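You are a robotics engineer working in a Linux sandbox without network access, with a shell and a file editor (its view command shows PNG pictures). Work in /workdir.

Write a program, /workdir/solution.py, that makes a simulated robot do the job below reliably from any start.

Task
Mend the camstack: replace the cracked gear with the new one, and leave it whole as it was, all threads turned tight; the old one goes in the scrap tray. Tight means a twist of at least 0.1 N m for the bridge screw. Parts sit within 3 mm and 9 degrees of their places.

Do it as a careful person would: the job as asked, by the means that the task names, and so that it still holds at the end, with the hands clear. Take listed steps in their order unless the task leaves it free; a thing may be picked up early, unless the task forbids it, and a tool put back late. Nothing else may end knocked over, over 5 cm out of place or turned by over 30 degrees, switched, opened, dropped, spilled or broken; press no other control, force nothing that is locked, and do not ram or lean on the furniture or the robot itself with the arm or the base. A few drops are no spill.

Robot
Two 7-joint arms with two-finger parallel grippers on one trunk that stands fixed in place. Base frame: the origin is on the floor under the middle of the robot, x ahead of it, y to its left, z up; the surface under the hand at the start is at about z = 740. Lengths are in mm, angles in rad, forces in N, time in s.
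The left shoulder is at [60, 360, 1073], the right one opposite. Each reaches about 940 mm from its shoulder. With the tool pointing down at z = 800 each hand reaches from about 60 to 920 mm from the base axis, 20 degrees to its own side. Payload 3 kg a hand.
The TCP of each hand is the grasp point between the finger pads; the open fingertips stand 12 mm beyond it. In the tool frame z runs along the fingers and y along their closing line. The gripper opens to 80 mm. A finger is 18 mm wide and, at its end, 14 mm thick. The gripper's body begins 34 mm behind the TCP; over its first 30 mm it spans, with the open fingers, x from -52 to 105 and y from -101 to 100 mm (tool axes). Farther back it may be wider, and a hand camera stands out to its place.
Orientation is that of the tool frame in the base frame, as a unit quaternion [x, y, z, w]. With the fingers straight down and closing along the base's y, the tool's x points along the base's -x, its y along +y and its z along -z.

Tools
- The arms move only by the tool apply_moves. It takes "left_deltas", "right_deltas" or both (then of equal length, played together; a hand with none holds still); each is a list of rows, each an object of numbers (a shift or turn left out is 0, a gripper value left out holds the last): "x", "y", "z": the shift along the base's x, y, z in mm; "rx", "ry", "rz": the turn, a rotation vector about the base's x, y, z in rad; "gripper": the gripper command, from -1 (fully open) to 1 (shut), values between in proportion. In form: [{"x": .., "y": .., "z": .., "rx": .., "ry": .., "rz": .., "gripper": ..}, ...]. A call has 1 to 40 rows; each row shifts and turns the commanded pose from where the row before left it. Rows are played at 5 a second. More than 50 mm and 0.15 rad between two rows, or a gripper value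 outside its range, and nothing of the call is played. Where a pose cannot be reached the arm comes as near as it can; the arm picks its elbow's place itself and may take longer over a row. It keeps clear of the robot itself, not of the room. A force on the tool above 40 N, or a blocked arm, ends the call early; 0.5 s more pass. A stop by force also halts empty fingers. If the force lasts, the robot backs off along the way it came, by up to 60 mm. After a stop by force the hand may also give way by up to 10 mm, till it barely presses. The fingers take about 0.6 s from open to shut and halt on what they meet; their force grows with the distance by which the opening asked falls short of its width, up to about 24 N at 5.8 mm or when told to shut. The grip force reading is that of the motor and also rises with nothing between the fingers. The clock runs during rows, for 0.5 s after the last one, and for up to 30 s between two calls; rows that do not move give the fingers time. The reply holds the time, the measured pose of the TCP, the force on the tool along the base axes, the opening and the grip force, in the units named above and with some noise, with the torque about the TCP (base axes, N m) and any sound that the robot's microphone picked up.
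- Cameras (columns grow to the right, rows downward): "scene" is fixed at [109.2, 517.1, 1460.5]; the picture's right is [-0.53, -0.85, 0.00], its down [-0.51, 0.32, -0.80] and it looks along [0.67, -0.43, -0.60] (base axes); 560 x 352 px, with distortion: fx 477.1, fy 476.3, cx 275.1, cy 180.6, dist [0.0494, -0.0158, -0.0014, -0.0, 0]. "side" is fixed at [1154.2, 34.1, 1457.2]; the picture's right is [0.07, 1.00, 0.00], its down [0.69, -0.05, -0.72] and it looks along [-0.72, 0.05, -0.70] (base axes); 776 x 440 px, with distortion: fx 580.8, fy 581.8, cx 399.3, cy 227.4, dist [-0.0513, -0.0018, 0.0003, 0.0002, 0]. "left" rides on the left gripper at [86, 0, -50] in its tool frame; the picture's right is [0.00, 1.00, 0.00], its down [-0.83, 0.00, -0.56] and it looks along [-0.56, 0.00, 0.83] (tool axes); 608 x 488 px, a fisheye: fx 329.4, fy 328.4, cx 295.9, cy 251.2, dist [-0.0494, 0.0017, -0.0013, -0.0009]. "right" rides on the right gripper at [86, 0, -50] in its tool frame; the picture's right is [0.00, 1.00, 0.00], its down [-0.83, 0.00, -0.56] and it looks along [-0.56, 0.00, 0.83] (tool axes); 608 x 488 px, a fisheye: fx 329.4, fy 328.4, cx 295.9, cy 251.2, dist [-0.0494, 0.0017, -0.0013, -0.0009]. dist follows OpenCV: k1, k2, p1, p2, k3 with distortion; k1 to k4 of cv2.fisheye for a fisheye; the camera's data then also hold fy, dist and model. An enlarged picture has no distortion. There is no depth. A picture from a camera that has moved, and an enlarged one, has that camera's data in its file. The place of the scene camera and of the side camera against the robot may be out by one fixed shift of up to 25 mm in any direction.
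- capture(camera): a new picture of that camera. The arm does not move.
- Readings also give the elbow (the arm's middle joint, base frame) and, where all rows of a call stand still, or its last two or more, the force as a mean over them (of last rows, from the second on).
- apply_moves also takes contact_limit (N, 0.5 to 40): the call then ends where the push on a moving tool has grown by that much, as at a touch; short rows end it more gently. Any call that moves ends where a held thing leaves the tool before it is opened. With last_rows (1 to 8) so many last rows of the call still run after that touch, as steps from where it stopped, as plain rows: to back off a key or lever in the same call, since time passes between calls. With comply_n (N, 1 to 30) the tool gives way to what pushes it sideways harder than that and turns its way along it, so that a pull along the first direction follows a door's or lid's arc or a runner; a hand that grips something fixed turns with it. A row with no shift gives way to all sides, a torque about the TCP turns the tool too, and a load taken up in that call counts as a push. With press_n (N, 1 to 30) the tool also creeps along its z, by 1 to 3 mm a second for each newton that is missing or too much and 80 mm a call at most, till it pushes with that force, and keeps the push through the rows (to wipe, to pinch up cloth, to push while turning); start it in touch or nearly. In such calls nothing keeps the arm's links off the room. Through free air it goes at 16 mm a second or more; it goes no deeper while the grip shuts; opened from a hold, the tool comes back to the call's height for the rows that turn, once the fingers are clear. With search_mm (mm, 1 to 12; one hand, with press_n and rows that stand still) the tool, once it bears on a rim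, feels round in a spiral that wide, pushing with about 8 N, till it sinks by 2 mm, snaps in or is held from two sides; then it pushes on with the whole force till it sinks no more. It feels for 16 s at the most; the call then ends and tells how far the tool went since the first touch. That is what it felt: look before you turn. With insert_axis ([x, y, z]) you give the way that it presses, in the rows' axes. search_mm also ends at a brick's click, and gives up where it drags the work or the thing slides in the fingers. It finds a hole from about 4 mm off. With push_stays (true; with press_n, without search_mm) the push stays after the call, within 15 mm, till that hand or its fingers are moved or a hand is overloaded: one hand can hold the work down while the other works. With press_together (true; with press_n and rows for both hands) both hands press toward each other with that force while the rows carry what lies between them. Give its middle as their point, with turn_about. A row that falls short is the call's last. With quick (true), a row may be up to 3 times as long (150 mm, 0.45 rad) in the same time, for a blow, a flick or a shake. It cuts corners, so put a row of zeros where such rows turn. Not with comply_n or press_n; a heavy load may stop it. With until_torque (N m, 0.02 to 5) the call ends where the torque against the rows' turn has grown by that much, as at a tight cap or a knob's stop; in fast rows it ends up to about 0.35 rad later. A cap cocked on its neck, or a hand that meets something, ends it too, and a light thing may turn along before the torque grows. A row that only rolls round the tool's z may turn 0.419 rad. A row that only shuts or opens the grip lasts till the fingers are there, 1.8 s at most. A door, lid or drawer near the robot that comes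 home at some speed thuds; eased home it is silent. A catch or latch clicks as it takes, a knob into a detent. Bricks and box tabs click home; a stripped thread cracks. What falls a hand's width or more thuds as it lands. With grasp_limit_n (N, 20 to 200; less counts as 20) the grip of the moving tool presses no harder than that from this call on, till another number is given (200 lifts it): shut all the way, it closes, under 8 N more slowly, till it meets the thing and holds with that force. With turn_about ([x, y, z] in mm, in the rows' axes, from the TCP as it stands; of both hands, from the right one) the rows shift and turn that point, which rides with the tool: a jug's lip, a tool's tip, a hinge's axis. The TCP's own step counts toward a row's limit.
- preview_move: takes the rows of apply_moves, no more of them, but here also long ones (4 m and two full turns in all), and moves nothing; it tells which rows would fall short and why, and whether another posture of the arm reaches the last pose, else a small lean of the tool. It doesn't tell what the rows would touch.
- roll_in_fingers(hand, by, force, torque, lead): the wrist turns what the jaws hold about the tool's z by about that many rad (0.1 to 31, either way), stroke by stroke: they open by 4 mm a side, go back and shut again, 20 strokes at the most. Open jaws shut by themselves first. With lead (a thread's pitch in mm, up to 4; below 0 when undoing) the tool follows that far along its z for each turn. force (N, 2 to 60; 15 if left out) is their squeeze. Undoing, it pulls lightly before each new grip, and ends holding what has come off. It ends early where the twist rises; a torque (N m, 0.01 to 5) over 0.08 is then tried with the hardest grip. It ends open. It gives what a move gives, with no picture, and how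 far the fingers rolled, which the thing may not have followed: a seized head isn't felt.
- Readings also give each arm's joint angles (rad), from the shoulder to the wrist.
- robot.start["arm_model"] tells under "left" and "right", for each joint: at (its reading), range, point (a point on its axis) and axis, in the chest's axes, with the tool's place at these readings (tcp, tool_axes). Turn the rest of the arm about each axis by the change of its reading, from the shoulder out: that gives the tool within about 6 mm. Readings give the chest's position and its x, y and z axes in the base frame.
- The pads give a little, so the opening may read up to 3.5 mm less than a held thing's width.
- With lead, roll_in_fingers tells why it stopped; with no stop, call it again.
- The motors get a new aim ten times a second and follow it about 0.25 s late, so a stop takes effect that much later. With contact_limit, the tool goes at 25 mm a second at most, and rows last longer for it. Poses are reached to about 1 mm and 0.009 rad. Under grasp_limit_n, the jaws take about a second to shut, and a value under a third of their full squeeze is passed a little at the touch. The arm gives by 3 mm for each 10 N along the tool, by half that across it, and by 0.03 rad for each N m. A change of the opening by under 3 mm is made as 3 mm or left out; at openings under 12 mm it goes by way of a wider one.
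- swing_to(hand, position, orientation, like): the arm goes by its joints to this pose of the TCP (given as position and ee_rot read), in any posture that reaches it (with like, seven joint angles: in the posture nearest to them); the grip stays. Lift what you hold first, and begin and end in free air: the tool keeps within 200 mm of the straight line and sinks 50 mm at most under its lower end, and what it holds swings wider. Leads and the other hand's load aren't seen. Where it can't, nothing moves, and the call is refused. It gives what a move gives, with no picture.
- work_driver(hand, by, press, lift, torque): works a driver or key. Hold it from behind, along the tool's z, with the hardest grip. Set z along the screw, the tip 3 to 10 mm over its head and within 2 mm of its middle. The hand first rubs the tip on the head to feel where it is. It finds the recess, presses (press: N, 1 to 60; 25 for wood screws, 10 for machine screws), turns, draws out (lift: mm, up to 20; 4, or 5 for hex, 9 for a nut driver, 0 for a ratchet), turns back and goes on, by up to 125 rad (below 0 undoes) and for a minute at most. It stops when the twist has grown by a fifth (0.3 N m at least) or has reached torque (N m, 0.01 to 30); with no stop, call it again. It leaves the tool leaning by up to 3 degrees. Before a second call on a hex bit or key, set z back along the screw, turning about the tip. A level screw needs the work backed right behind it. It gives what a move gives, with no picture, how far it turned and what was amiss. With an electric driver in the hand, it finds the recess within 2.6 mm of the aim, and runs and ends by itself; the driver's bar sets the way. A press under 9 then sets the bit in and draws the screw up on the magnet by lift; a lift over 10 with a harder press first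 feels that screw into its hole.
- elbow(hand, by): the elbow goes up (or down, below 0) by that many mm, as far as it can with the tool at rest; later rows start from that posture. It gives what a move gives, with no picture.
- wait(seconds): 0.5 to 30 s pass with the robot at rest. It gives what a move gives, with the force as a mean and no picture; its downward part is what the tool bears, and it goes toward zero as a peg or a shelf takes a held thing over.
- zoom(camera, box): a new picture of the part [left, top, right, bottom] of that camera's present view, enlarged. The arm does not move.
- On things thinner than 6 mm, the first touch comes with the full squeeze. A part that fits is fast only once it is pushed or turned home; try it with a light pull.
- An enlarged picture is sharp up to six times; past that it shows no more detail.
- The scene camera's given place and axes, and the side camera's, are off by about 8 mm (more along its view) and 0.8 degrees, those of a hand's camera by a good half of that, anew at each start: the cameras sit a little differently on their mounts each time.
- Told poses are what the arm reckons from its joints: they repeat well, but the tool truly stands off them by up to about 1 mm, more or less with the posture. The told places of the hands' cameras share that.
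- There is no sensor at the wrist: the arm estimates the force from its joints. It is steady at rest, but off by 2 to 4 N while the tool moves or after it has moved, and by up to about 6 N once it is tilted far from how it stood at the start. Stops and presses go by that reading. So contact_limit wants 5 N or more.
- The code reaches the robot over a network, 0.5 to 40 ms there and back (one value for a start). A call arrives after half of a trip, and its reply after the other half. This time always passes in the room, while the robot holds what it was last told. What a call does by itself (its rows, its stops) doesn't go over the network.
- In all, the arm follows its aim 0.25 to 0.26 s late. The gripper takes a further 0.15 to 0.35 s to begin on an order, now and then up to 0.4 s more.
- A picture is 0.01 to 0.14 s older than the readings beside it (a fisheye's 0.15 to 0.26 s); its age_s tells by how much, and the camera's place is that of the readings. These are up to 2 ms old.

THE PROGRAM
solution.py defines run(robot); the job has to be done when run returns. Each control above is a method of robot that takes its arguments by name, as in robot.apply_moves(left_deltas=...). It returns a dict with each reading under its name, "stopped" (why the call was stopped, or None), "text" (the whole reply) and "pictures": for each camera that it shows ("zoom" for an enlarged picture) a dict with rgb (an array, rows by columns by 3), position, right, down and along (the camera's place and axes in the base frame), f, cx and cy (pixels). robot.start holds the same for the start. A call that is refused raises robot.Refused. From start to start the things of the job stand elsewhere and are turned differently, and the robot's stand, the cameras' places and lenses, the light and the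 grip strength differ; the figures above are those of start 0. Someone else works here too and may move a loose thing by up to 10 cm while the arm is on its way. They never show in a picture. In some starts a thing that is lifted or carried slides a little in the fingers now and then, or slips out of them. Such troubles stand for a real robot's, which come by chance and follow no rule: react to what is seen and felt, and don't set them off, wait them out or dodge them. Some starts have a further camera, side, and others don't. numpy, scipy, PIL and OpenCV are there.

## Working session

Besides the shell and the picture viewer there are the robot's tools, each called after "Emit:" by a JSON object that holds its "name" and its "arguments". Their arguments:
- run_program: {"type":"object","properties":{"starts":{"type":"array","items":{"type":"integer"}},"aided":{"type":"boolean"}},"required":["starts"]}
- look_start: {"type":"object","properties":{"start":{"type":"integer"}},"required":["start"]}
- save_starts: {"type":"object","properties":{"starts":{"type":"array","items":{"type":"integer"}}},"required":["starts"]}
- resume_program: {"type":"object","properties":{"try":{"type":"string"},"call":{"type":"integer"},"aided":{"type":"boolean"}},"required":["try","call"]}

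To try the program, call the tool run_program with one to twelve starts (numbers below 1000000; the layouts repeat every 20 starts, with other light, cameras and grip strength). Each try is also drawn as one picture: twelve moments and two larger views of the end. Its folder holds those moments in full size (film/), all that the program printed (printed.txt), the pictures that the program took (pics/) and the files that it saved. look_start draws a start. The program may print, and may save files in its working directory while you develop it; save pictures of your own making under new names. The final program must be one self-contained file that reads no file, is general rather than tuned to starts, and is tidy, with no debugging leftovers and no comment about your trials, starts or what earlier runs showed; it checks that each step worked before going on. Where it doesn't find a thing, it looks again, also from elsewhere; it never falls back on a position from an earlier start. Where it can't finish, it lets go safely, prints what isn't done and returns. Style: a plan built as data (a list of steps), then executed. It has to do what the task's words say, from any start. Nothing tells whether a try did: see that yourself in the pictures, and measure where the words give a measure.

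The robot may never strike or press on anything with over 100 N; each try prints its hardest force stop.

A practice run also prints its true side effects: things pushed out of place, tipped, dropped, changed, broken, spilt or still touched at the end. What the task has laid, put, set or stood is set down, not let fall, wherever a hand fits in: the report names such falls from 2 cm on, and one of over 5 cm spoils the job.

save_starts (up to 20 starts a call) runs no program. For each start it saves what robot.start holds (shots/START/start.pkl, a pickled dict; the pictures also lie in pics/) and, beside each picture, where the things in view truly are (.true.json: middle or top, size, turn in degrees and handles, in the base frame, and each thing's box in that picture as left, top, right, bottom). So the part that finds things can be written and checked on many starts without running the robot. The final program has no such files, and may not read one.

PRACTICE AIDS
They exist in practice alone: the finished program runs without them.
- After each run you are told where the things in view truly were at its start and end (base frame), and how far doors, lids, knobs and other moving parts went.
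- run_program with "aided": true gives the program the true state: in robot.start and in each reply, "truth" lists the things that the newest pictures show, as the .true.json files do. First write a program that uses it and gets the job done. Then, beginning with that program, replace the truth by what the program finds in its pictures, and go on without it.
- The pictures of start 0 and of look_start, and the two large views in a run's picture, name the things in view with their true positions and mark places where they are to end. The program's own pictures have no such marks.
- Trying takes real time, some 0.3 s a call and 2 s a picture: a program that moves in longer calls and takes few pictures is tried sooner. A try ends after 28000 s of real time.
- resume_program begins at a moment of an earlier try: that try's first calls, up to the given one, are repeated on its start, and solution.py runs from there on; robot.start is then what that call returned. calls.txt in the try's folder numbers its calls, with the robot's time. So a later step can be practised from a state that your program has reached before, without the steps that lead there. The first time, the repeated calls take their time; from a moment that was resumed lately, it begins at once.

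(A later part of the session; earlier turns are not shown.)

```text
lay down what the hands hold: there is no room for the cracked gear
lay down what the hands hold: there is no room for the cracked gear
lay down what the hands hold: there is no room for the cracked gear
lay down what the hands hold: there is no room for the cracked gear
lay down what the hands hold: there is no room for the cracked gear
lay down what the hands hold: there is no room for the cracked gear
lay down what the hands hold: there is no room for the cracked gear
lay down what the hands hold: there is no room for the cracked gear
Not done: take off the cracked gear; put on the new gear; put on the red cam; put on the yellow cam; put on the green cam; put on the blue cam; put on the bridge; put in the left screw; run in the left screw; put in the right screw; run in the right screw; tighten the left screw; tighten the right screw; put the screwdriver back; put the cracked gear in the scrap tray; check that the screws are down

start 7: the program ran to its end; ended at 759 s after 275 calls; force stops 0; side effects: cs gear old is still touched; picture: runs/032_start7/film.png
truly, at the start (base frame, mm): new gear middle [731.0, -91.0, 747.0], turned -157.0 degrees; red zigzag cam middle [680.0, 50.0, 783.0], turned -90.0 degrees; yellow scallop cam middle [680.0, 50.0, 794.0], turned -90.0 degrees; green blind hem cam middle [680.0, 50.0, 805.0], turned -90.0 degrees; blue wave cam middle [680.0, 50.0, 816.0], turned -90.0 degrees; bearing bridge middle [680.0, 50.0, 827.0], turned -90.0 degrees; bridge screw middle [680.0, 102.0, 826.0], turned -90.0 degrees; bridge screw middle [680.0, -2.0, 826.0], turned -90.0 degrees; cracked gear middle [680.0, 50.0, 771.0], turned -90.0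 degrees; scrap top [598.0, -211.0, 744.0], turned -81.0 degrees; scrap tray middle [598.0, -211.0, 754.0], turned -81.0 degrees; cross screwdriver middle [744.0, -241.0, 755.0], turned 57.0 degrees; screw block middle [670.0, 370.0, 745.0], turned 0.0 degrees
truly, at the end (base frame, mm): new gear middle [733.0, -92.0, 747.0], turned -157.0 degrees; red zigzag cam middle [460.0, 300.0, 746.0], turned -44.0 degrees; yellow scallop cam middle [561.0, 60.0, 746.0], turned -67.0 degrees; green blind hem cam middle [460.0, 60.0, 746.0], turned -90.0 degrees; blue wave cam middle [601.0, 201.0, 746.0], turned -90.0 degrees; bearing bridge middle [520.0, 180.0, 744.0], turned -90.0 degrees; bridge screw middle [692.0, 370.0, 751.0], turned 100.0 degrees; bridge screw middle [652.0, 371.0, 751.0], turned 90.0 degrees; cracked gear middle [477.0, 401.0, 1051.0], turned 50.0 degrees; scrap top [598.0, -212.0, 744.0], turned -81.0 degrees; cross screwdriver middle [619.0, -321.0, 752.0], turned -8.0 degrees; screw block middle [672.0, 371.0, 745.0], turned 0.0 degrees; scrap tray middle [598.0, -212.0, 754.0], turned -81.0 degrees
loosen the left screw: the screwdriver has left the fingers
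loosen the left screw: the screwdriver first had to be drawn clear
take off the cracked gear: there is no room for the cracked gear
take off the cracked gear: there is no room for the cracked gear
take off the cracked gear: there is no room for the cracked gear
take off the cracked gear: there is no room for the cracked gear
take off the cracked gear: there is no room for the cracked gear
take off the cracked gear: there is no room for the cracked gear
take off the cracked gear: there is no room for the cracked gear
take off the cracked gear: there is no room for the cracked gear
take off the cracked gear: there is no room for the cracked gear
take off the cracked gear: there is no room for the cracked gear
lay down what the hands hold: there is no room for the cracked gear
lay down what the hands hold: there is no room for the cracked gear
lay down what the hands hold: there is no room for the cracked gear
lay down what the hands hold: there is no room for the cracked gear
lay down what the hands hold: there is no room for the cracked gear
lay down what the hands hold: there is no room for the cracked gear
lay down what the hands hold: there is no room for the cracked gear
lay down what the hands hold: there is no room for the cracked gear
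lay down what the hands hold: there is no room for the cracked gear
lay down what the hands hold: there is no room for the cracked gear
Not done: take off the cracked gear; put on the new gear; put on the red cam; put on the yellow cam; put on the green cam; put on the blue cam; put on the bridge; put in the left screw; run in the left screw; put in the right screw; run in the right screw; tighten the left screw; tighten the right screw; put the screwdriver back; put the cracked gear in the scrap tray; check that the screws are down

start 8: the program ran to its end; ended at 752 s after 279 calls; force stops 0; side effects: cs gear old is still touched; picture: runs/032_start8/film.png
truly, at the start (base frame, mm): new gear middle [614.0, 110.0, 747.0], turned -73.0 degrees; red zigzag cam middle [780.0, 100.0, 783.0], turned -90.0 degrees; yellow scallop cam middle [780.0, 100.0, 794.0], turned -90.0 degrees; green blind hem cam middle [780.0, 100.0, 805.0], turned -90.0 degrees; blue wave cam middle [780.0, 100.0, 816.0], turned -90.0 degrees; bearing bridge middle [780.0, 100.0, 827.0], turned -90.0 degrees; bridge screw middle [780.0, 152.0, 826.0], turned -90.0 degrees; bridge screw middle [780.0, 48.0, 826.0], turned -90.0 degrees; cracked gear middle [780.0, 100.0, 771.0], turned -90.0 degrees; scrap top [794.0, -102.0, 744.0], turned -111.0 degrees; scrap tray middle [794.0, -102.0, 754.0], turned -111.0 degrees; cross screwdriver middle [902.0, -134.0, 755.0], turned 95.0 degrees
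truly, at the end (base frame, mm): new gear middle [614.0, 110.0, 747.0], turned -73.0 degrees; red zigzag cam middle [501.0, 281.0, 746.0], turned -44.0 degrees; yellow scallop cam middle [600.0, 340.0, 746.0], turned -86.0 degrees; green blind hem cam middle [540.0, 180.0, 746.0], turned -90.0 degrees; blue wave cam middle [679.0, 284.0, 746.0], turned -96.0 degrees; bearing bridge middle [620.0, 220.0, 744.0], turned -44.0 degrees; bridge screw middle [791.0, 420.0, 751.0], turned 90.0 degrees; bridge screw middle [751.0, 420.0, 751.0], turned 81.0 degrees; cracked gear middle [478.0, 403.0, 1051.0], turned 51.0 degrees; scrap top [794.0, -102.0, 744.0], turned -111.0 degrees; cross screwdriver middle [619.0, -277.0, 755.0], turned 89.0 degrees; screw block middle [772.0, 420.0, 745.0], turned 0.0 degrees
take off the yellow cam: the yellow cam has left the fingers
take off the cracked gear: there is no room for the cracked gear
take off the cracked gear: there is no room for the cracked gear
take off the cracked gear: there is no room for the cracked gear
take off the cracked gear: there is no room for the cracked gear
take off the cracked gear: there is no room for the cracked gear
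take off the cracked gear: there is no room for the cracked gear
take off the cracked gear: there is no room for the cracked gear
take off the cracked gear: there is no room for the cracked gear
take off the cracked gear: there is no room for the cracked gear
take off the cracked gear: there is no room for the cracked gear
lay down what the hands hold: there is no room for the cracked gear
lay down what the hands hold: there is no room for the cracked gear
lay down what the hands hold: there is no room for the cracked gear
lay down what the hands hold: there is no room for the cracked gear
lay down what the hands hold: there is no room for the cracked gear
lay down what the hands hold: there is no room for the cracked gear
lay down what the hands hold: there is no room for the cracked gear
lay down what the hands hold: there is no room for the cracked gear
lay down what the hands hold: there is no room for the cracked gear
lay down what the hands hold: there is no room for the cracked gear
Not done: take off the cracked gear; put on the new gear; put on the red cam; put on the yellow cam; put on the green cam; put on the blue cam; put on the bridge; put in the left screw; run in the left screw; put in the right screw; run in the right screw; tighten the left screw; tighten the right screw; put the screwdriver back; put the cracked gear in the scrap tray; check that the screws are down

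start 9: the program ran to its end; ended at 706 s after 250 calls; force stops 0; side effects: cs gear old is still touched; picture: runs/032_start9/film.png
truly, at the start (base frame, mm): new gear middle [604.0, -88.0, 747.0], turned -32.0 degrees; red zigzag cam middle [730.0, 50.0, 783.0], turned -90.0 degrees; yellow scallop cam middle [730.0, 50.0, 794.0], turned -90.0 degrees; green blind hem cam middle [730.0, 50.0, 805.0], turned -90.0 degrees; blue wave cam middle [730.0, 50.0, 816.0], turned -90.0 degrees; bearing bridge middle [730.0, 50.0, 827.0], turned -90.0 degrees; bridge screw middle [730.0, 102.0, 826.0], turned -90.0 degrees; bridge screw middle [730.0, -2.0, 826.0], turned -90.0 degrees; cracked gear middle [730.0, 50.0, 771.0], turned -90.0 degrees; scrap top [611.0, -230.0, 744.0], turned -58.0 degrees; scrap tray middle [611.0, -230.0, 754.0], turned -58.0 degrees; cross screwdriver middle [832.0, -245.0, 755.0], turned 79.0 degrees; screw block middle [720.0, 370.0, 745.0], turned 0.0 degrees
truly, at the end (base frame, mm): new gear middle [604.0, -88.0, 747.0], turned -32.0 degrees; red zigzag cam middle [582.0, 67.0, 746.0], turned -76.0 degrees; yellow scallop cam middle [540.0, 300.0, 746.0], turned -67.0 degrees; green blind hem cam middle [661.0, 199.0, 746.0], turned -90.0 degrees; blue wave cam middle [500.0, 179.0, 746.0], turned -90.0 degrees; bearing bridge middle [580.0, 180.0, 744.0], turned -90.0 degrees; bridge screw middle [741.0, 371.0, 751.0], turned 88.0 degrees; bridge screw middle [701.0, 371.0, 751.0], turned 75.0 degrees; cracked gear middle [478.0, 402.0, 1051.0], turned 51.0 degrees; scrap top [611.0, -230.0, 744.0], turned -58.0 degrees; cross screwdriver middle [662.0, -318.0, 755.0], turned 45.0 degrees;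 scrap tray middle [611.0, -230.0, 754.0], turned -58.0 degrees; screw block middle [722.0, 371.0, 745.0], turned 0.0 degrees
take off the red cam: the red cam has left the fingers
take off the cracked gear: there is no room for the cracked gear
take off the cracked gear: there is no room for the cracked gear
take off the cracked gear: there is no room for the cracked gear
take off the cracked gear: there is no room for the cracked gear
take off the cracked gear: there is no room for the cracked gear
take off the cracked gear: there is no room for the cracked gear
take off the cracked gear: there is no room for the cracked gear
take off the cracked gear: there is no room for the cracked gear
take off the cracked gear: there is no room for the cracked gear
take off the cracked gear: there is no room for the cracked gear
lay down what the hands hold: there is no room for the cracked gear
lay down what the hands hold: there is no room for the cracked gear
lay down what the hands hold: there is no room for the cracked gear
lay down what the hands hold: there is no room for the cracked gear
lay down what the hands hold: there is no room for the cracked gear
lay down what the hands hold: there is no room for the cracked gear
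lay down what the hands hold: there is no room for the cracked gear
lay down what the hands hold: there is no room for the cracked gear
lay down what the hands hold: there is no room for the cracked gear
lay down what the hands hold: there is no room for the cracked gear
Not done: take off the cracked gear; put on the new gear; put on the red cam; put on the yellow cam; put on the green cam; put on the blue cam; put on the bridge; put in the left screw; run in the left screw; put in the right screw; run in the right screw; tighten the left screw; tighten the right screw; put the screwdriver back; put the cracked gear in the scrap tray; check that the screws are down

start 10: the program ran to its end; ended at 830 s after 282 calls; force stops 0; side effects: cs gear old is still touched; picture: runs/032_start10/film.png
truly, at the start (base frame, mm): new gear middle [816.0, -107.0, 747.0], turned 168.0 degrees; red zigzag cam middle [780.0, 50.0, 783.0], turned -90.0 degrees; yellow scallop cam middle [780.0, 50.0, 794.0], turned -90.0 degrees; green blind hem cam middle [780.0, 50.0, 805.0], turned -90.0 degrees; blue wave cam middle [780.0, 50.0, 816.0], turned -90.0 degrees; bearing bridge middle [780.0, 50.0, 827.0], turned -90.0 degrees; bridge screw middle [780.0, 102.0, 826.0], turned -90.0 degrees; bridge screw middle [780.0, -2.0, 826.0], turned -90.0 degrees; cracked gear middle [780.0, 50.0, 771.0], turned -90.0 degrees; scrap top [701.0, -169.0, 744.0], turned -80.0 degrees; scrap tray middle [701.0, -169.0, 754.0], turned -80.0 degrees
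truly, at the end (base frame, mm): new gear middle [816.0, -107.0, 747.0], turned 168.0 degrees; red zigzag cam middle [541.0, 239.0, 746.0], turned -44.0 degrees; yellow scallop cam middle [620.0, 80.0, 746.0], turned -90.0 degrees; green blind hem cam middle [620.0, 180.0, 746.0], turned -90.0 degrees; blue wave cam middle [512.0, 94.0, 746.0], turned 29.0 degrees; bearing bridge middle [694.0, 124.0, 744.0], turned -90.0 degrees; bridge screw middle [791.0, 371.0, 751.0], turned 87.0 degrees; bridge screw middle [752.0, 370.0, 752.0], turned 75.0 degrees; cracked gear middle [477.0, 402.0, 1052.0], turned 51.0 degrees; scrap top [701.0, -169.0, 744.0], turned -80.0 degrees; cross screwdriver middle [618.0, -279.0, 755.0], turned 135.0 degrees; screw block middle [772.0, 370.0, 745.0], turned 0.0 degrees; scrap tray middle [701.0, -169.0, 754.0], turned -80.0 degrees
take off the bridge: the bridge has left the fingers
take off the blue cam: the blue cam has left the fingers
take off the cracked gear: there is no room for the cracked gear
take off the cracked gear: there is no room for the cracked gear
take off the cracked gear: there is no room for the cracked gear
take off the cracked gear: there is no room for the cracked gear
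take off the cracked gear: there is no room for the cracked gear
take off the cracked gear: there is no room for the cracked gear
take off the cracked gear: there is no room for the cracked gear
take off the cracked gear: there is no room for the cracked gear
take off the cracked gear: there is no room for the cracked gear
take off the cracked gear: there is no room for the cracked gear
lay down what the hands hold: there is no room for the cracked gear
lay down what the hands hold: there is no room for the cracked gear
lay down what the hands hold: there is no room for the cracked gear
lay down what the hands hold: there is no room for the cracked gear
lay down what the hands hold: there is no room for the cracked gear
lay down what the hands hold: there is no room for the cracked gear
lay down what the hands hold: there is no room for the cracked gear
lay down what the hands hold: there is no room for the cracked gear
lay down what the hands hold: there is no room for the cracked gear
lay down what the hands hold: there is no room for the cracked gear
Not done: take off the cracked gear; put on the new gear; put on the red cam; put on the yellow cam; put on the green cam; put on the blue cam; put on the bridge; put in the left screw; run in the left screw; put in the right screw; run in the right screw; tighten the left screw; tighten the right screw; put the screwdriver back; put the cracked gear in the scrap tray; check that the screws are down

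start 11: the program ran to its end; ended at 745 s after 263 calls; force stops 0; side effects: cs gear old is still touched; picture: runs/032_start11/film.png
truly, at the start (base frame, mm): new gear middle [822.0, 5.0, 747.0], turned -57.0 degrees; red zigzag cam middle [680.0, 100.0, 783.0], turned -90.0 degrees; yellow scallop cam middle [680.0, 100.0, 794.0], turned -90.0 degrees; green blind hem cam middle [680.0, 100.0, 805.0], turned -90.0 degrees; blue wave cam middle [680.0, 100.0, 816.0], turned -90.0 degrees; bearing bridge middle [680.0, 100.0, 827.0], turned -90.0 degrees; bridge screw middle [680.0, 152.0, 826.0], turned -90.0 degrees; bridge screw middle [680.0, 48.0, 826.0], turned -90.0 degrees; cracked gear middle [680.0, 100.0, 771.0], turned -90.0 degrees; scrap top [577.0, -69.0, 744.0], turned 30.0 degrees; scrap tray middle [577.0, -69.0, 754.0], turned 30.0 degrees; cross screwdriver middle [758.0, -147.0, 755.0], turned 53.0 degrees; screw block middle [670.0, 420.0, 745.0], turned 0.0 degrees
truly, at the end (base frame, mm): new gear middle [822.0, 5.0, 747.0], turned -57.0 degrees; red zigzag cam middle [480.0, 340.0, 746.0], turned -44.0 degrees; yellow scallop cam middle [581.0, 340.0, 746.0], turned -90.0 degrees; green blind hem cam middle [521.0, 40.0, 746.0], turned -139.0 degrees; blue wave cam middle [601.0, 238.0, 746.0], turned -66.0 degrees; bearing bridge middle [520.0, 220.0, 744.0], turned -90.0 degrees; bridge screw middle [691.0, 421.0, 751.0], turned 111.0 degrees; bridge screw middle [652.0, 420.0, 751.0], turned 108.0 degrees; cracked gear middle [477.0, 402.0, 1049.0], turned 51.0 degrees; scrap top [577.0, -69.0, 744.0], turned 30.0 degrees; cross screwdriver middle [619.0, -278.0, 755.0], turned 89.0 degrees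; screw block middle [672.0, 420.0, 745.0], turned 0.0 degrees
take off the green cam: the green cam has left the fingers
take off the cracked gear: there is no room for the cracked gear
take off the cracked gear: there is no room for the cracked gear
take off the cracked gear: there is no room for the cracked gear
take off the cracked gear: there is no room for the cracked gear
take off the cracked gear: there is no room for the cracked gear
take off the cracked gear: there is no room for the cracked gear
take off the cracked gear: there is no room for the cracked gear
take off the cracked gear: there is no room for the cracked gear
take off the cracked gear: there is no room for the cracked gear
take off the cracked gear: there is no room for the cracked gear
lay down what the hands hold: there is no room for the cracked gear
lay down what the hands hold: there is no room for the cracked gear
lay down what the hands hold: there is no room for the cracked gear
lay down what the hands hold: there is no room for the cracked gear
lay down what the hands hold: there is no room for the cracked gear
lay down what the hands hold: there is no room for the cracked gear
lay down what the hands hold: there is no room for the cracked gear
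lay down what the hands hold: there is no room for the cracked gear
lay down what the hands hold: there is no room for the cracked gear
lay down what the hands hold: there is no room for the cracked gear
Not done: take off the cracked gear; put on the new gear; put on the red cam; put on the yellow cam; put on the green cam; put on the blue cam; put on the bridge; put in the left screw; run in the left screw; put in the right screw; run in the right screw; tighten the left screw; tighten the right screw; put the screwdriver back; put the cracked gear in the scrap tray; check that the screws are down
```

```bash
cd /workdir && ls && wc -l src/* && cat src/a_head.py src/b_shapes.py
```

```text
dev
pics
runs
shots
solution.py
src
start0
v
  104 src/a_head.py
  290 src/b_shapes.py
  237 src/c_view.py
  231 src/d_hand.py
  439 src/e_worker.py
  439 src/f_job.py
 1740 total
"""Mend the camstack: swap its cracked gear for the new one and screw it together again.

The left hand does the assembly and turns the screws. The right hand fetches the
screwdriver and moves whatever lies beyond the left hand's reach. Things are found by
matching their edges in the pictures of the hand cameras, which are first calibrated on the
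finger pads and the camstack. Lengths are in mm, angles in rad, and a pose is a 4 x 4 matrix.
"""
from collections import Counter
from dataclasses import dataclass, field, replace
from functools import cached_property
from itertools import product
from math import acos, atan2, ceil, cos, hypot, pi, radians, sin

import cv2
import numpy as np
from scipy.optimize import least_squares
from scipy.spatial.transform import Rotation


class Failed(Exception):
    """A step could not be done."""


class Lost(Failed):
    """A thing could not be found, so there is no use in trying the step again."""


def best(pairs):
    """Of pairs (rating, choice), the choice that is rated highest; None if none has a rating."""
    return max((pair for pair in pairs if pair[0] is not None), key=lambda pair: pair[0], default=(0, None))[1]


# ---------------------------------------------------------------- geometry

UP = np.array([0.0, 0.0, 1.0])
FINGERS_DOWN = np.diag([-1.0, 1.0, -1.0, 1.0])


def pose(position=(0, 0, 0), turn=(0, 0, 0)):
    """The pose with this position and rotation vector."""
    result = np.eye(4)
    result[:3, :3] = Rotation.from_rotvec(turn).as_matrix()
    result[:3, 3] = position
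    return result


def flat_pose(position, yaw=0.0):
    return pose(position, (0, 0, yaw))


def tool_pose(position, yaw, lean=(0, 0)):
    """Fingers down, turned by yaw, then leaning along the level vector lean by its length."""
    return pose(position, (lean[1], -lean[0], 0)) @ flat_pose((0, 0, 0), yaw) @ FINGERS_DOWN


def yaw_and_lean(tool):
    """The inverse of tool_pose."""
    along = tool[:3, 2]
    level = hypot(along[0], along[1])
    lean = along[:2] * atan2(level, -along[2]) / max(level, 1e-9)
    return yaw_of(pose(turn=(-lean[1], lean[0], 0)) @ tool @ FINGERS_DOWN), lean


def yaw_of(frame):
    return atan2(frame[1, 0], frame[0, 0])


def inverse(frame):
    return np.linalg.inv(frame)


def carry(frame, points):
    """Points given in a frame, in the axes that the frame is given in."""
    return np.asarray(points, float) @ frame[:3, :3].T + frame[:3, 3]


def shifted(frame, by):
    return pose(by) @ frame


def at_height(frame, z):
    return shifted(frame, UP * (z - frame[2, 3]))


def turn_between(first, second):
    return Rotation.from_matrix(second[:3, :3] @ first[:3, :3].T).as_rotvec()


def heading(angle):
    return np.array([cos(angle), sin(angle)])


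def wrap(angle, period=2 * pi):
    return (angle + period / 2) % period - period / 2


def norm(vectors):
    return np.linalg.norm(vectors, axis=-1)


def unit(vectors):
    return vectors / np.maximum(norm(vectors), 1e-9)[..., None]


# ---------------------------------------------------------------- what the things look like

# Colours as logarithms against the mat's: (red - green, blue - green), and a range of brightness.
COLOURS = {
    "mat": ((-0.01, 0.0), (-0.6, 0.3)),
    "white": ((-0.02, 0.09), (-0.25, 0.6)),
    "steel": ((-0.06, 0.12), (-0.9, 0.3)),
    "black": ((0.0, 0.07), (-2.5, -0.75)),
    "teal": ((-0.22, 0.19), (-1.4, -0.4)),
    "red": ((0.6, 0.09), (-1.6, 0.0)),
    "orange": ((0.28, -0.25), (-1.2, 0.2)),
    "yellow": ((0.1, -0.55), (-1.0, 0.2)),
    "green": ((-0.35, -0.15), (-1.4, 0.0)),
    "blue": ((-0.22, 0.58), (-1.4, 0.0)),
    "wood": ((0.33, -0.1), (-1.4, -0.4)),
}
ALWAYS, NEAR_SIDE, FAR_SIDE = 0, 1, -1


@dataclass(eq=False)
class Shape:
    """A thing in its own frame.

    Each row of edges holds a point, the edge's direction, and the side from which it is seen (or
    zeros). Each row of profile holds x, radius and direction of a body that is round about the x
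    axis. patches are points of known colour and solids are boxes (low corner, high corner).
    """
    name: str
    edges: np.ndarray
    patches: dict
    solids: list
    grain: float                # the smallest detail that can be trusted
    period: float = 2 * pi      # it looks the same when turned by this
    yaw_step: float = 0.17      # its colours tell its yaw to about this
    profile: np.ndarray = None
    lying: np.ndarray = field(default_factory=pose)   # its pose on the table
    mounted: object = None      # the shape that shows of it on the shaft
    below: np.ndarray = None    # the edges that show from underneath
    blank: object = None        # a plain round shape that fits it at every yaw
    tumbles: list = ()          # the turns about its middle with which it may come to rest after a fall
    tip: tuple = (0, 0, 0)      # the point of it that is aimed when it is held from behind,
    tip_shape: object = None    # and what then shows there, about that point in the tool's axes

    @cached_property
    def corners(self):
        return np.array([(x, y, z) for low, high in self.solids
                         for x in (low[0], high[0]) for y in (low[1], high[1]) for z in (low[2], high[2])], float)

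    @cached_property
    def middle(self):
        return (self.corners.min(axis=0) + self.corners.max(axis=0)) / 2

    @cached_property
    def footprint(self):
        return np.vstack([self.corners, self.edges[:, :3]])

    @cached_property
    def flip(self):
        """The pose in its own frame in which it lies upside down."""
        return pose(2 * self.middle, (pi, 0, 0))

    def yaws(self, sweep):
        """The yaws within sweep at which its colours have to be tried."""
        count = int(sweep / self.yaw_step)
        return np.arange(-count, count + 1) * self.yaw_step

    def seen_from(self, eye):
        """The points and directions of the edges that show to an eye in the thing's frame."""
        edges = self.edges if self.below is None or eye[2] > self.middle[2] else self.below
        if self.profile is not None:
            edges = np.vstack([edges, contour(self.profile, eye)])
        points, along, facing = np.split(edges, 3, axis=1)
        seen = ((facing * (eye - points)).sum(axis=1) >= 0) & in_sight(points, eye, self.solids)
        return points[seen], along[seen]


def in_sight(points, eye, solids):
    """For each point, whether none of the boxes hides it from the eye."""
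    seen = np.ones(len(points), bool)
    for low, high in solids:
        ends = np.array([np.add(low, 1.0) - points, np.subtract(high, 1.0) - points]) / (eye - points + 1e-9)
        enters, leaves = ends.min(axis=0).max(axis=1), ends.max(axis=0).min(axis=1)
        seen &= (enters > leaves) | (enters < 0)
    return seen


def contour(profile, eye):
    """Edge rows for the outline that a round body shows to an eye."""
    x, radius, dx, dr = np.split(profile, 4, axis=1)
    axis, toward = np.array([1.0, 0, 0]), unit(eye * (0, 1, 1))
    cosine = (radius + dr / dx * (eye[0] - x)) / (eye @ toward)
    sine = np.sqrt(np.maximum(1 - cosine ** 2, 0))
    rows = []
    for side in (1, -1):
        outward = cosine * toward + side * sine * np.cross(axis, toward)
        points = x * axis + radius * outward
        along = unit(np.cross(dx * outward - dr * axis, eye - points))
        rows.append(np.c_[points, along, 0 * points][sine[:, 0] > 0])
    return np.vstack(rows)


def spread(corners, spacing):
    """Evenly spaced points along an open polyline, with its direction at each."""
    corners = np.array(corners, float)
    sides = np.diff(corners, axis=0)
    run = np.r_[0, np.cumsum(norm(sides))]
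    count = max(1, round(run[-1] / spacing))
    stations = (np.arange(count) + 0.5) * run[-1] / count
    side = np.searchsorted(run, stations) - 1
    return corners[side] + unit(sides[side]) * (stations - run[side])[:, None], unit(sides[side])


def line(corners, spacing, seen=ALWAYS):
    """Edge rows of a polyline that runs anticlockwise round the thing."""
    points, along = spread(corners, spacing)
    return np.c_[points, along, seen * np.cross(along, UP)]


def both_sides(corners, spacing):
    """Edge rows of a polyline and of its mirror image in y."""
    return np.vstack([line(np.multiply(corners, (1, side, 1)), spacing) for side in (1, -1)])


def turned(corners, spacing):
    """Profile rows of a polyline of (x, radius)."""
    points = spread(corners, spacing)[0]
    return np.c_[points, unit(np.gradient(points, axis=0))]


def band(x, radius, spacing):
    """Edge rows of a border between two colours that runs round the x axis."""
    rows = line(ring(radius, x), spacing, NEAR_SIDE)
    return np.roll(rows.reshape(-1, 3, 3), 1, axis=2).reshape(-1, 9)


def rectangle(x, y, z):
    """A closed polyline round the ranges x and y; a single number stands for plus and minus."""
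    (x0, x1), (y0, y1) = [v if isinstance(v, tuple) else (-v, v) for v in (x, y)]
    return [(x0, y0, z), (x1, y0, z), (x1, y1, z), (x0, y1, z), (x0, y0, z)]


def ring(radius, z, count=48, half=pi):
    """A polyline round the z axis, from -half to half; radius is a number or a function of the angle."""
    angles = np.linspace(-half, half, count + 1)
    radii = radius(angles) if callable(radius) else radius
    return np.c_[radii * np.cos(angles), radii * np.sin(angles), np.full(count + 1, z)]


def box(x, y, z):
    return tuple(zip(*[v if isinstance(v, tuple) else (-v, v) for v in (x, y, z)]))


def lobes(count, top, foot, inner, outer, phase=0.0):
    """The radius of a toothed disc; top and foot are a tooth's half widths in degrees."""
    return lambda angles: np.interp(np.degrees(abs(wrap(angles - radians(phase), 2 * pi / count))),
                                    (top, foot), (outer, inner))


def rotated(rows, frame):
    """Edge rows carried into another frame."""
    return (rows.reshape(-1, 3) @ frame[:3, :3].T).reshape(-1, 9) + np.r_[frame[:3, 3], np.zeros(6)]


def turns(xs, ys, zs):
    """Every turn about y, then x, then z by one each of these angles (degrees)."""
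    return [pose(turn=Rotation.from_euler("yxz", angles, degrees=True).as_rotvec()) for angles in product(ys, xs, zs)]


def rim(radius, z, seen=ALWAYS):
    return line(ring(radius, z, 720), 0.9, seen)


def disc(name, colour, height, upper, lower):
    """A cam or gear with its chamfered square hole; upper and lower are edge rows with that face up."""
    hole = [line(rectangle(6.25, 6.25, height), 0.6), line(rectangle(5.3, 5.3, height - 1), 0.6, FAR_SIDE)]
    patches = {colour: np.vstack([ring(19, height, 10)[1:], ring(10.5, height, 4)[1:]]), "mat": ring(42, 0, 12)[1:]}
    solids = [box(x, y, (0, height)) for x, y in ((26, 11), (20, 20), (11, 26))]
    shape = Shape(name, np.vstack(upper + hole), patches, solids, 0.3, pi / 2, pi / 2)
    radius = norm(upper[0][:, :2]).mean()
    plain = np.vstack([line(ring(radius, height - 1), 2.5), line(ring(radius, 1), 4, NEAR_SIDE)])
    tilts = [pose(turn=(*acos(upright) * heading(2.4 * number), 0))
             for number, upright in enumerate(np.linspace(1, 0, 100))]
    return replace(shape, mounted=replace(shape, edges=upper[0]), below=rotated(np.vstack(lower + hole), shape.flip),
                   blank=replace(shape, edges=plain, below=rotated(plain, shape.flip), grain=1.0), tumbles=tilts)


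def cam(name, colour, radius):
    """A cam has a round hub on its lower face."""
    lower = [rim(radius, CAM_HEIGHT - HUB_HEIGHT), rim(radius, 0, NEAR_SIDE), line(ring(14, CAM_HEIGHT), 0.6)]
    return disc(name, colour, CAM_HEIGHT, [rim(radius, CAM_HEIGHT), rim(radius, HUB_HEIGHT, NEAR_SIDE)], lower)


def gear(name, colour):
    """A gear's teeth slant, so they stand differently to the hole on its two faces."""
    points, along = spread([(26, 0, GEAR_HEIGHT), (26, -2.3, 0)], 3)
    crest = np.c_[points, along, unit(points * (1, 0, 0))]
    faces = [[rim(lobes(32, 1.4, 4.2, 23.2, 26, phase), GEAR_HEIGHT),
              *[rotated(crest, flat_pose((0, 0, 0), radians(phase + side + 11.25 * tooth)))
                for tooth in range(32) for side in (-1.4, 1.4)]] for phase in (4.2, 0.8)]
    return disc(name, colour, GEAR_HEIGHT, *faces)


CAM_HEIGHT, GEAR_HEIGHT, HUB_HEIGHT = 11.0, 14.0, 3.0
CAMS = [cam("blue cam", "blue", lambda a: 23.2 + 1.8 * np.cos(8 * a)),
        cam("green cam", "green", lobes(4, 6.5, 17.5, 21.4, 25)),
        cam("yellow cam", "yellow", lambda a: 21.4 + 3.6 * abs(np.cos(2 * a))),
        cam("red cam", "red", lobes(12, 4.9, 10.1, 21.4, 25))]
GEARS = NEW_GEAR, OLD_GEAR = gear("new gear", "white"), gear("cracked gear", "orange")

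# In the camstack's frame x points away from its label, y along the bridge, z up from the table.
GEAR_SEAT, BRIDGE_SEAT, BRIDGE_HEIGHT, SCREW_Y, HEAD_HEIGHT = 24.0, 83.0, 8.0, 52.0, 4.0
BRIDGE_TOP = BRIDGE_SEAT + BRIDGE_HEIGHT
SHOULDER = 82.0   # here the square shaft ends in a round pin


def bridge_edges(z):
    return np.vstack([line(rectangle(11, 64, z + BRIDGE_HEIGHT), 2), line(rectangle(11, 64, z), 3, NEAR_SIDE),
                      line(ring(4, z + BRIDGE_HEIGHT), 1)])


FRAME = Shape("camstack's frame", None, {},
              [box(50, 85, (0, 7.5)), box(13, 106, (0, 6)), box(33, 70, (0, 20)), box(11, 11, (0, GEAR_SEAT)),
               box(5, 5, (0, BRIDGE_TOP)), *[box(10, (y - 10, y + 10), (0, BRIDGE_SEAT)) for y in (-SCREW_Y, SCREW_Y)]], 0)
CAMSTACK = Shape("camstack",
                 np.vstack([line(rectangle(50, 85, 6.6), 4, FAR_SIDE), line(rectangle(50, 85, 1.5), 4, NEAR_SIDE),
                            line(rectangle((-47.7, -36.3), 45.1, 8.4), 2), bridge_edges(BRIDGE_SEAT)]),
                 {"teal": [(x, y, 6) for x in (-38, 0, 38) for y in (-77, 77)] + [(-38, y, 6) for y in (-58, 58)],
                  "mat": [(-58, y, 0) for y in (-70, -25, 25, 70)] + [(x, y, 0) for x in (-32, 32) for y in (-96, 96)],
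                  "blue": [(x, 0, 82) for x in (-17, 17)]},
                 [*FRAME.solids, box(25, 25, (0, BRIDGE_SEAT)), box(11, 64, (0, BRIDGE_TOP))], 0.5)
BRIDGE = Shape("bridge", bridge_edges(0),
               {"steel": [(x, y, 8) for x in (-6, 6) for y in (-59, -36, -15, 15, 36, 59)],
                "mat": [(x, y, 0) for x in (-23, 23) for y in (-50, 0, 50)] + [(0, -76, 0), (0, 76, 0)]},
               [box(11, 64, (0, BRIDGE_HEIGHT))], 0.4, pi, below=rotated(bridge_edges(0), pose(UP * 8, (pi, 0, 0))),
               tumbles=turns(range(-40, 41, 8), range(-80, 81, 20), range(-12, 13, 3)))

# The ends of the wide open fingers with their pads, in the tool frame.
PADS = Shape("finger pads", np.vstack([both_sides(edge, 0.4) for edge in (
    [(9, 41, 9.3), (9, 53, 9.3)], [(9, 49.1, 8.5), (9, 49.1, -5)], [(9, 53.9, 8.5), (9, 53.9, -5)],
    [(9, 56, -7), (9, 65.6, -21)], [(8, 48, -5.7), (-8, 48, -5.7)], [(-9, 41, -5.8), (-9, 47.5, -5.8)])]),
             {}, [box(9, y, (-5, 9)) for y in ((-54, -41), (41, 54))], 0.3)

# The screwdriver points along its x axis, and lies on its handle with the tip down.
DRIVER_END = 102.0
HANDLE = [(-102, 2), (-101, 7.5), (-98, 12), (-93, 15), (-86, 16), (-48, 16), (-38, 15.3), (-23, 12.5), (-16, 12),
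          (-7, 12.8), (-2, 11.8), (0.6, 9), (1.5, 4)]
BIT = Shape("bit", np.vstack([both_sides([(0, 2.9, -10), (0, 2.9, -4.2), (0, 2.5, -3), (0, 0.6, -0.3)], 0.3),
                              both_sides([(2.6, 0, -3), (0.7, 0.55, -0.4)], 0.3),
                              both_sides([(0, 2.9, -30), (0, 2.9, -16)], 2), line(ring(2.9, -16), 0.35, NEAR_SIDE)]),
            {}, [box(2, 2, (-30, -4))], 0.2)
DRIVER = Shape("screwdriver", np.vstack([band(-23.3, 12.5, 2), band(88, 2.8, 1.5)]),
               {"black": [(x, y, 8) for x in (-75, -55, -35) for y in (-5, 5)],
                "red": [(x, y, 6) for x in (-96, -15, -5) for y in (-5, 5)],
                "mat": [(x, y, -15) for x in (-75, -10, 30) for y in (-32, 32)]},
               [box((-102, 1.5), 17, 16), box((1.5, 102), 3, 3)], 1.0, yaw_step=0.12,
               profile=np.vstack([turned(HANDLE, 1.8), turned([(10, 2.8), (88, 2.8)], 8),
                                  turned([(88, 2.8), (97.5, 2.8), (100, 2), (102, 0.3)], 1.5)]),
               tumbles=turns([0], range(-24, 29, 4), range(-12, 13, 2)),
               lying=pose((0, 0, 13.5), (0, 0.07, 0)), tip=(DRIVER_END, 0, 0), tip_shape=BIT)

# A screw stands on its tip, and of a standing one only the head shows.
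SCREW_LENGTH, PITCH = 17.0, 1.0
HELD_SCREW = Shape("held screw", np.vstack([line(ring(4.5, -17), 0.5), line(ring(5.5, -12.9, half=0.9), 0.6),
                                            both_sides([(0, 3, -9), (0, 3, -0.7)], 0.5),
                                            line(ring(3, -0.7), 0.3, NEAR_SIDE)]),
                   {}, [box(4.6, 4.6, (-17, -13)), box(2, 2, (-13, 0))], 0.2)
SCREWS = [Shape(name, np.vstack([line(ring(4.5, 17), 0.4), line(ring(5.5, 12.9), 0.6, NEAR_SIDE)]),
                {}, [box(4.6, 4.6, (0, SCREW_LENGTH))], 0.2, tip_shape=HELD_SCREW)
          for name in ("left screw", "right screw")]

TRAY_FLOOR, TRAY_RIM = 4.0, 28.0
TRAY = Shape("scrap tray", np.vstack([line(rectangle(55, 50, TRAY_RIM - 1), 4, FAR_SIDE),
                                      line(rectangle(52, 47, TRAY_RIM - 1), 4, NEAR_SIDE)]),
             {"red": spread(rectangle(47, 42, TRAY_RIM), 22)[0], "mat": spread(rectangle(72, 67, 10), 35)[0]},
             [box(55, 50, (0, 2))] + [box(55, y, (0, TRAY_RIM)) for y in ((-50, -47), (47, 50))]
             + [box(x, 50, (0, TRAY_RIM)) for x in ((-55, -52), (52, 55))], 1.2, pi, pi)
BLOCK_HEIGHT, BLOCK_HOLE = 11.0, 20.0
BLOCK = Shape("screw block", np.vstack([line(rectangle(40, 20, BLOCK_HEIGHT), 2), line(rectangle(40, 20, 0), 2, NEAR_SIDE),
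                                        *[line(ring(3.5, BLOCK_HEIGHT) + (x, 0, 0), 1.5) for x in (-BLOCK_HOLE, BLOCK_HOLE)]]),
              {"wood": spread(rectangle(33, 13, 11), 20)[0], "mat": spread(rectangle(53, 33, 5), 30)[0]},
              [box(40, 20, (0, BLOCK_HEIGHT))], 0.5, pi)

# The leaflet stands on its lower edge and leans back along its x axis.
LEAFLET = Shape("leaflet", line([(100, 210, 198), (0, 210, 0), (0, -210, 0), (100, -210, 198)], 8),
                {"white": [(6, y, 12) for y in range(-195, 196, 39)]
                          + [(z / 2, y, z) for y in (-202, 202) for z in (30, 60, 90)],
                 "mat": [(-9, y, 0) for y in range(-195, 196, 39)] + [(x, y, 0) for x in (5, 30) for y in (-222, 222)]},
                [box((z / 2 - 5, 193), 212, (z, z + 22)) for z in range(0, 264, 22)], 2.0, yaw_step=0.07)
```

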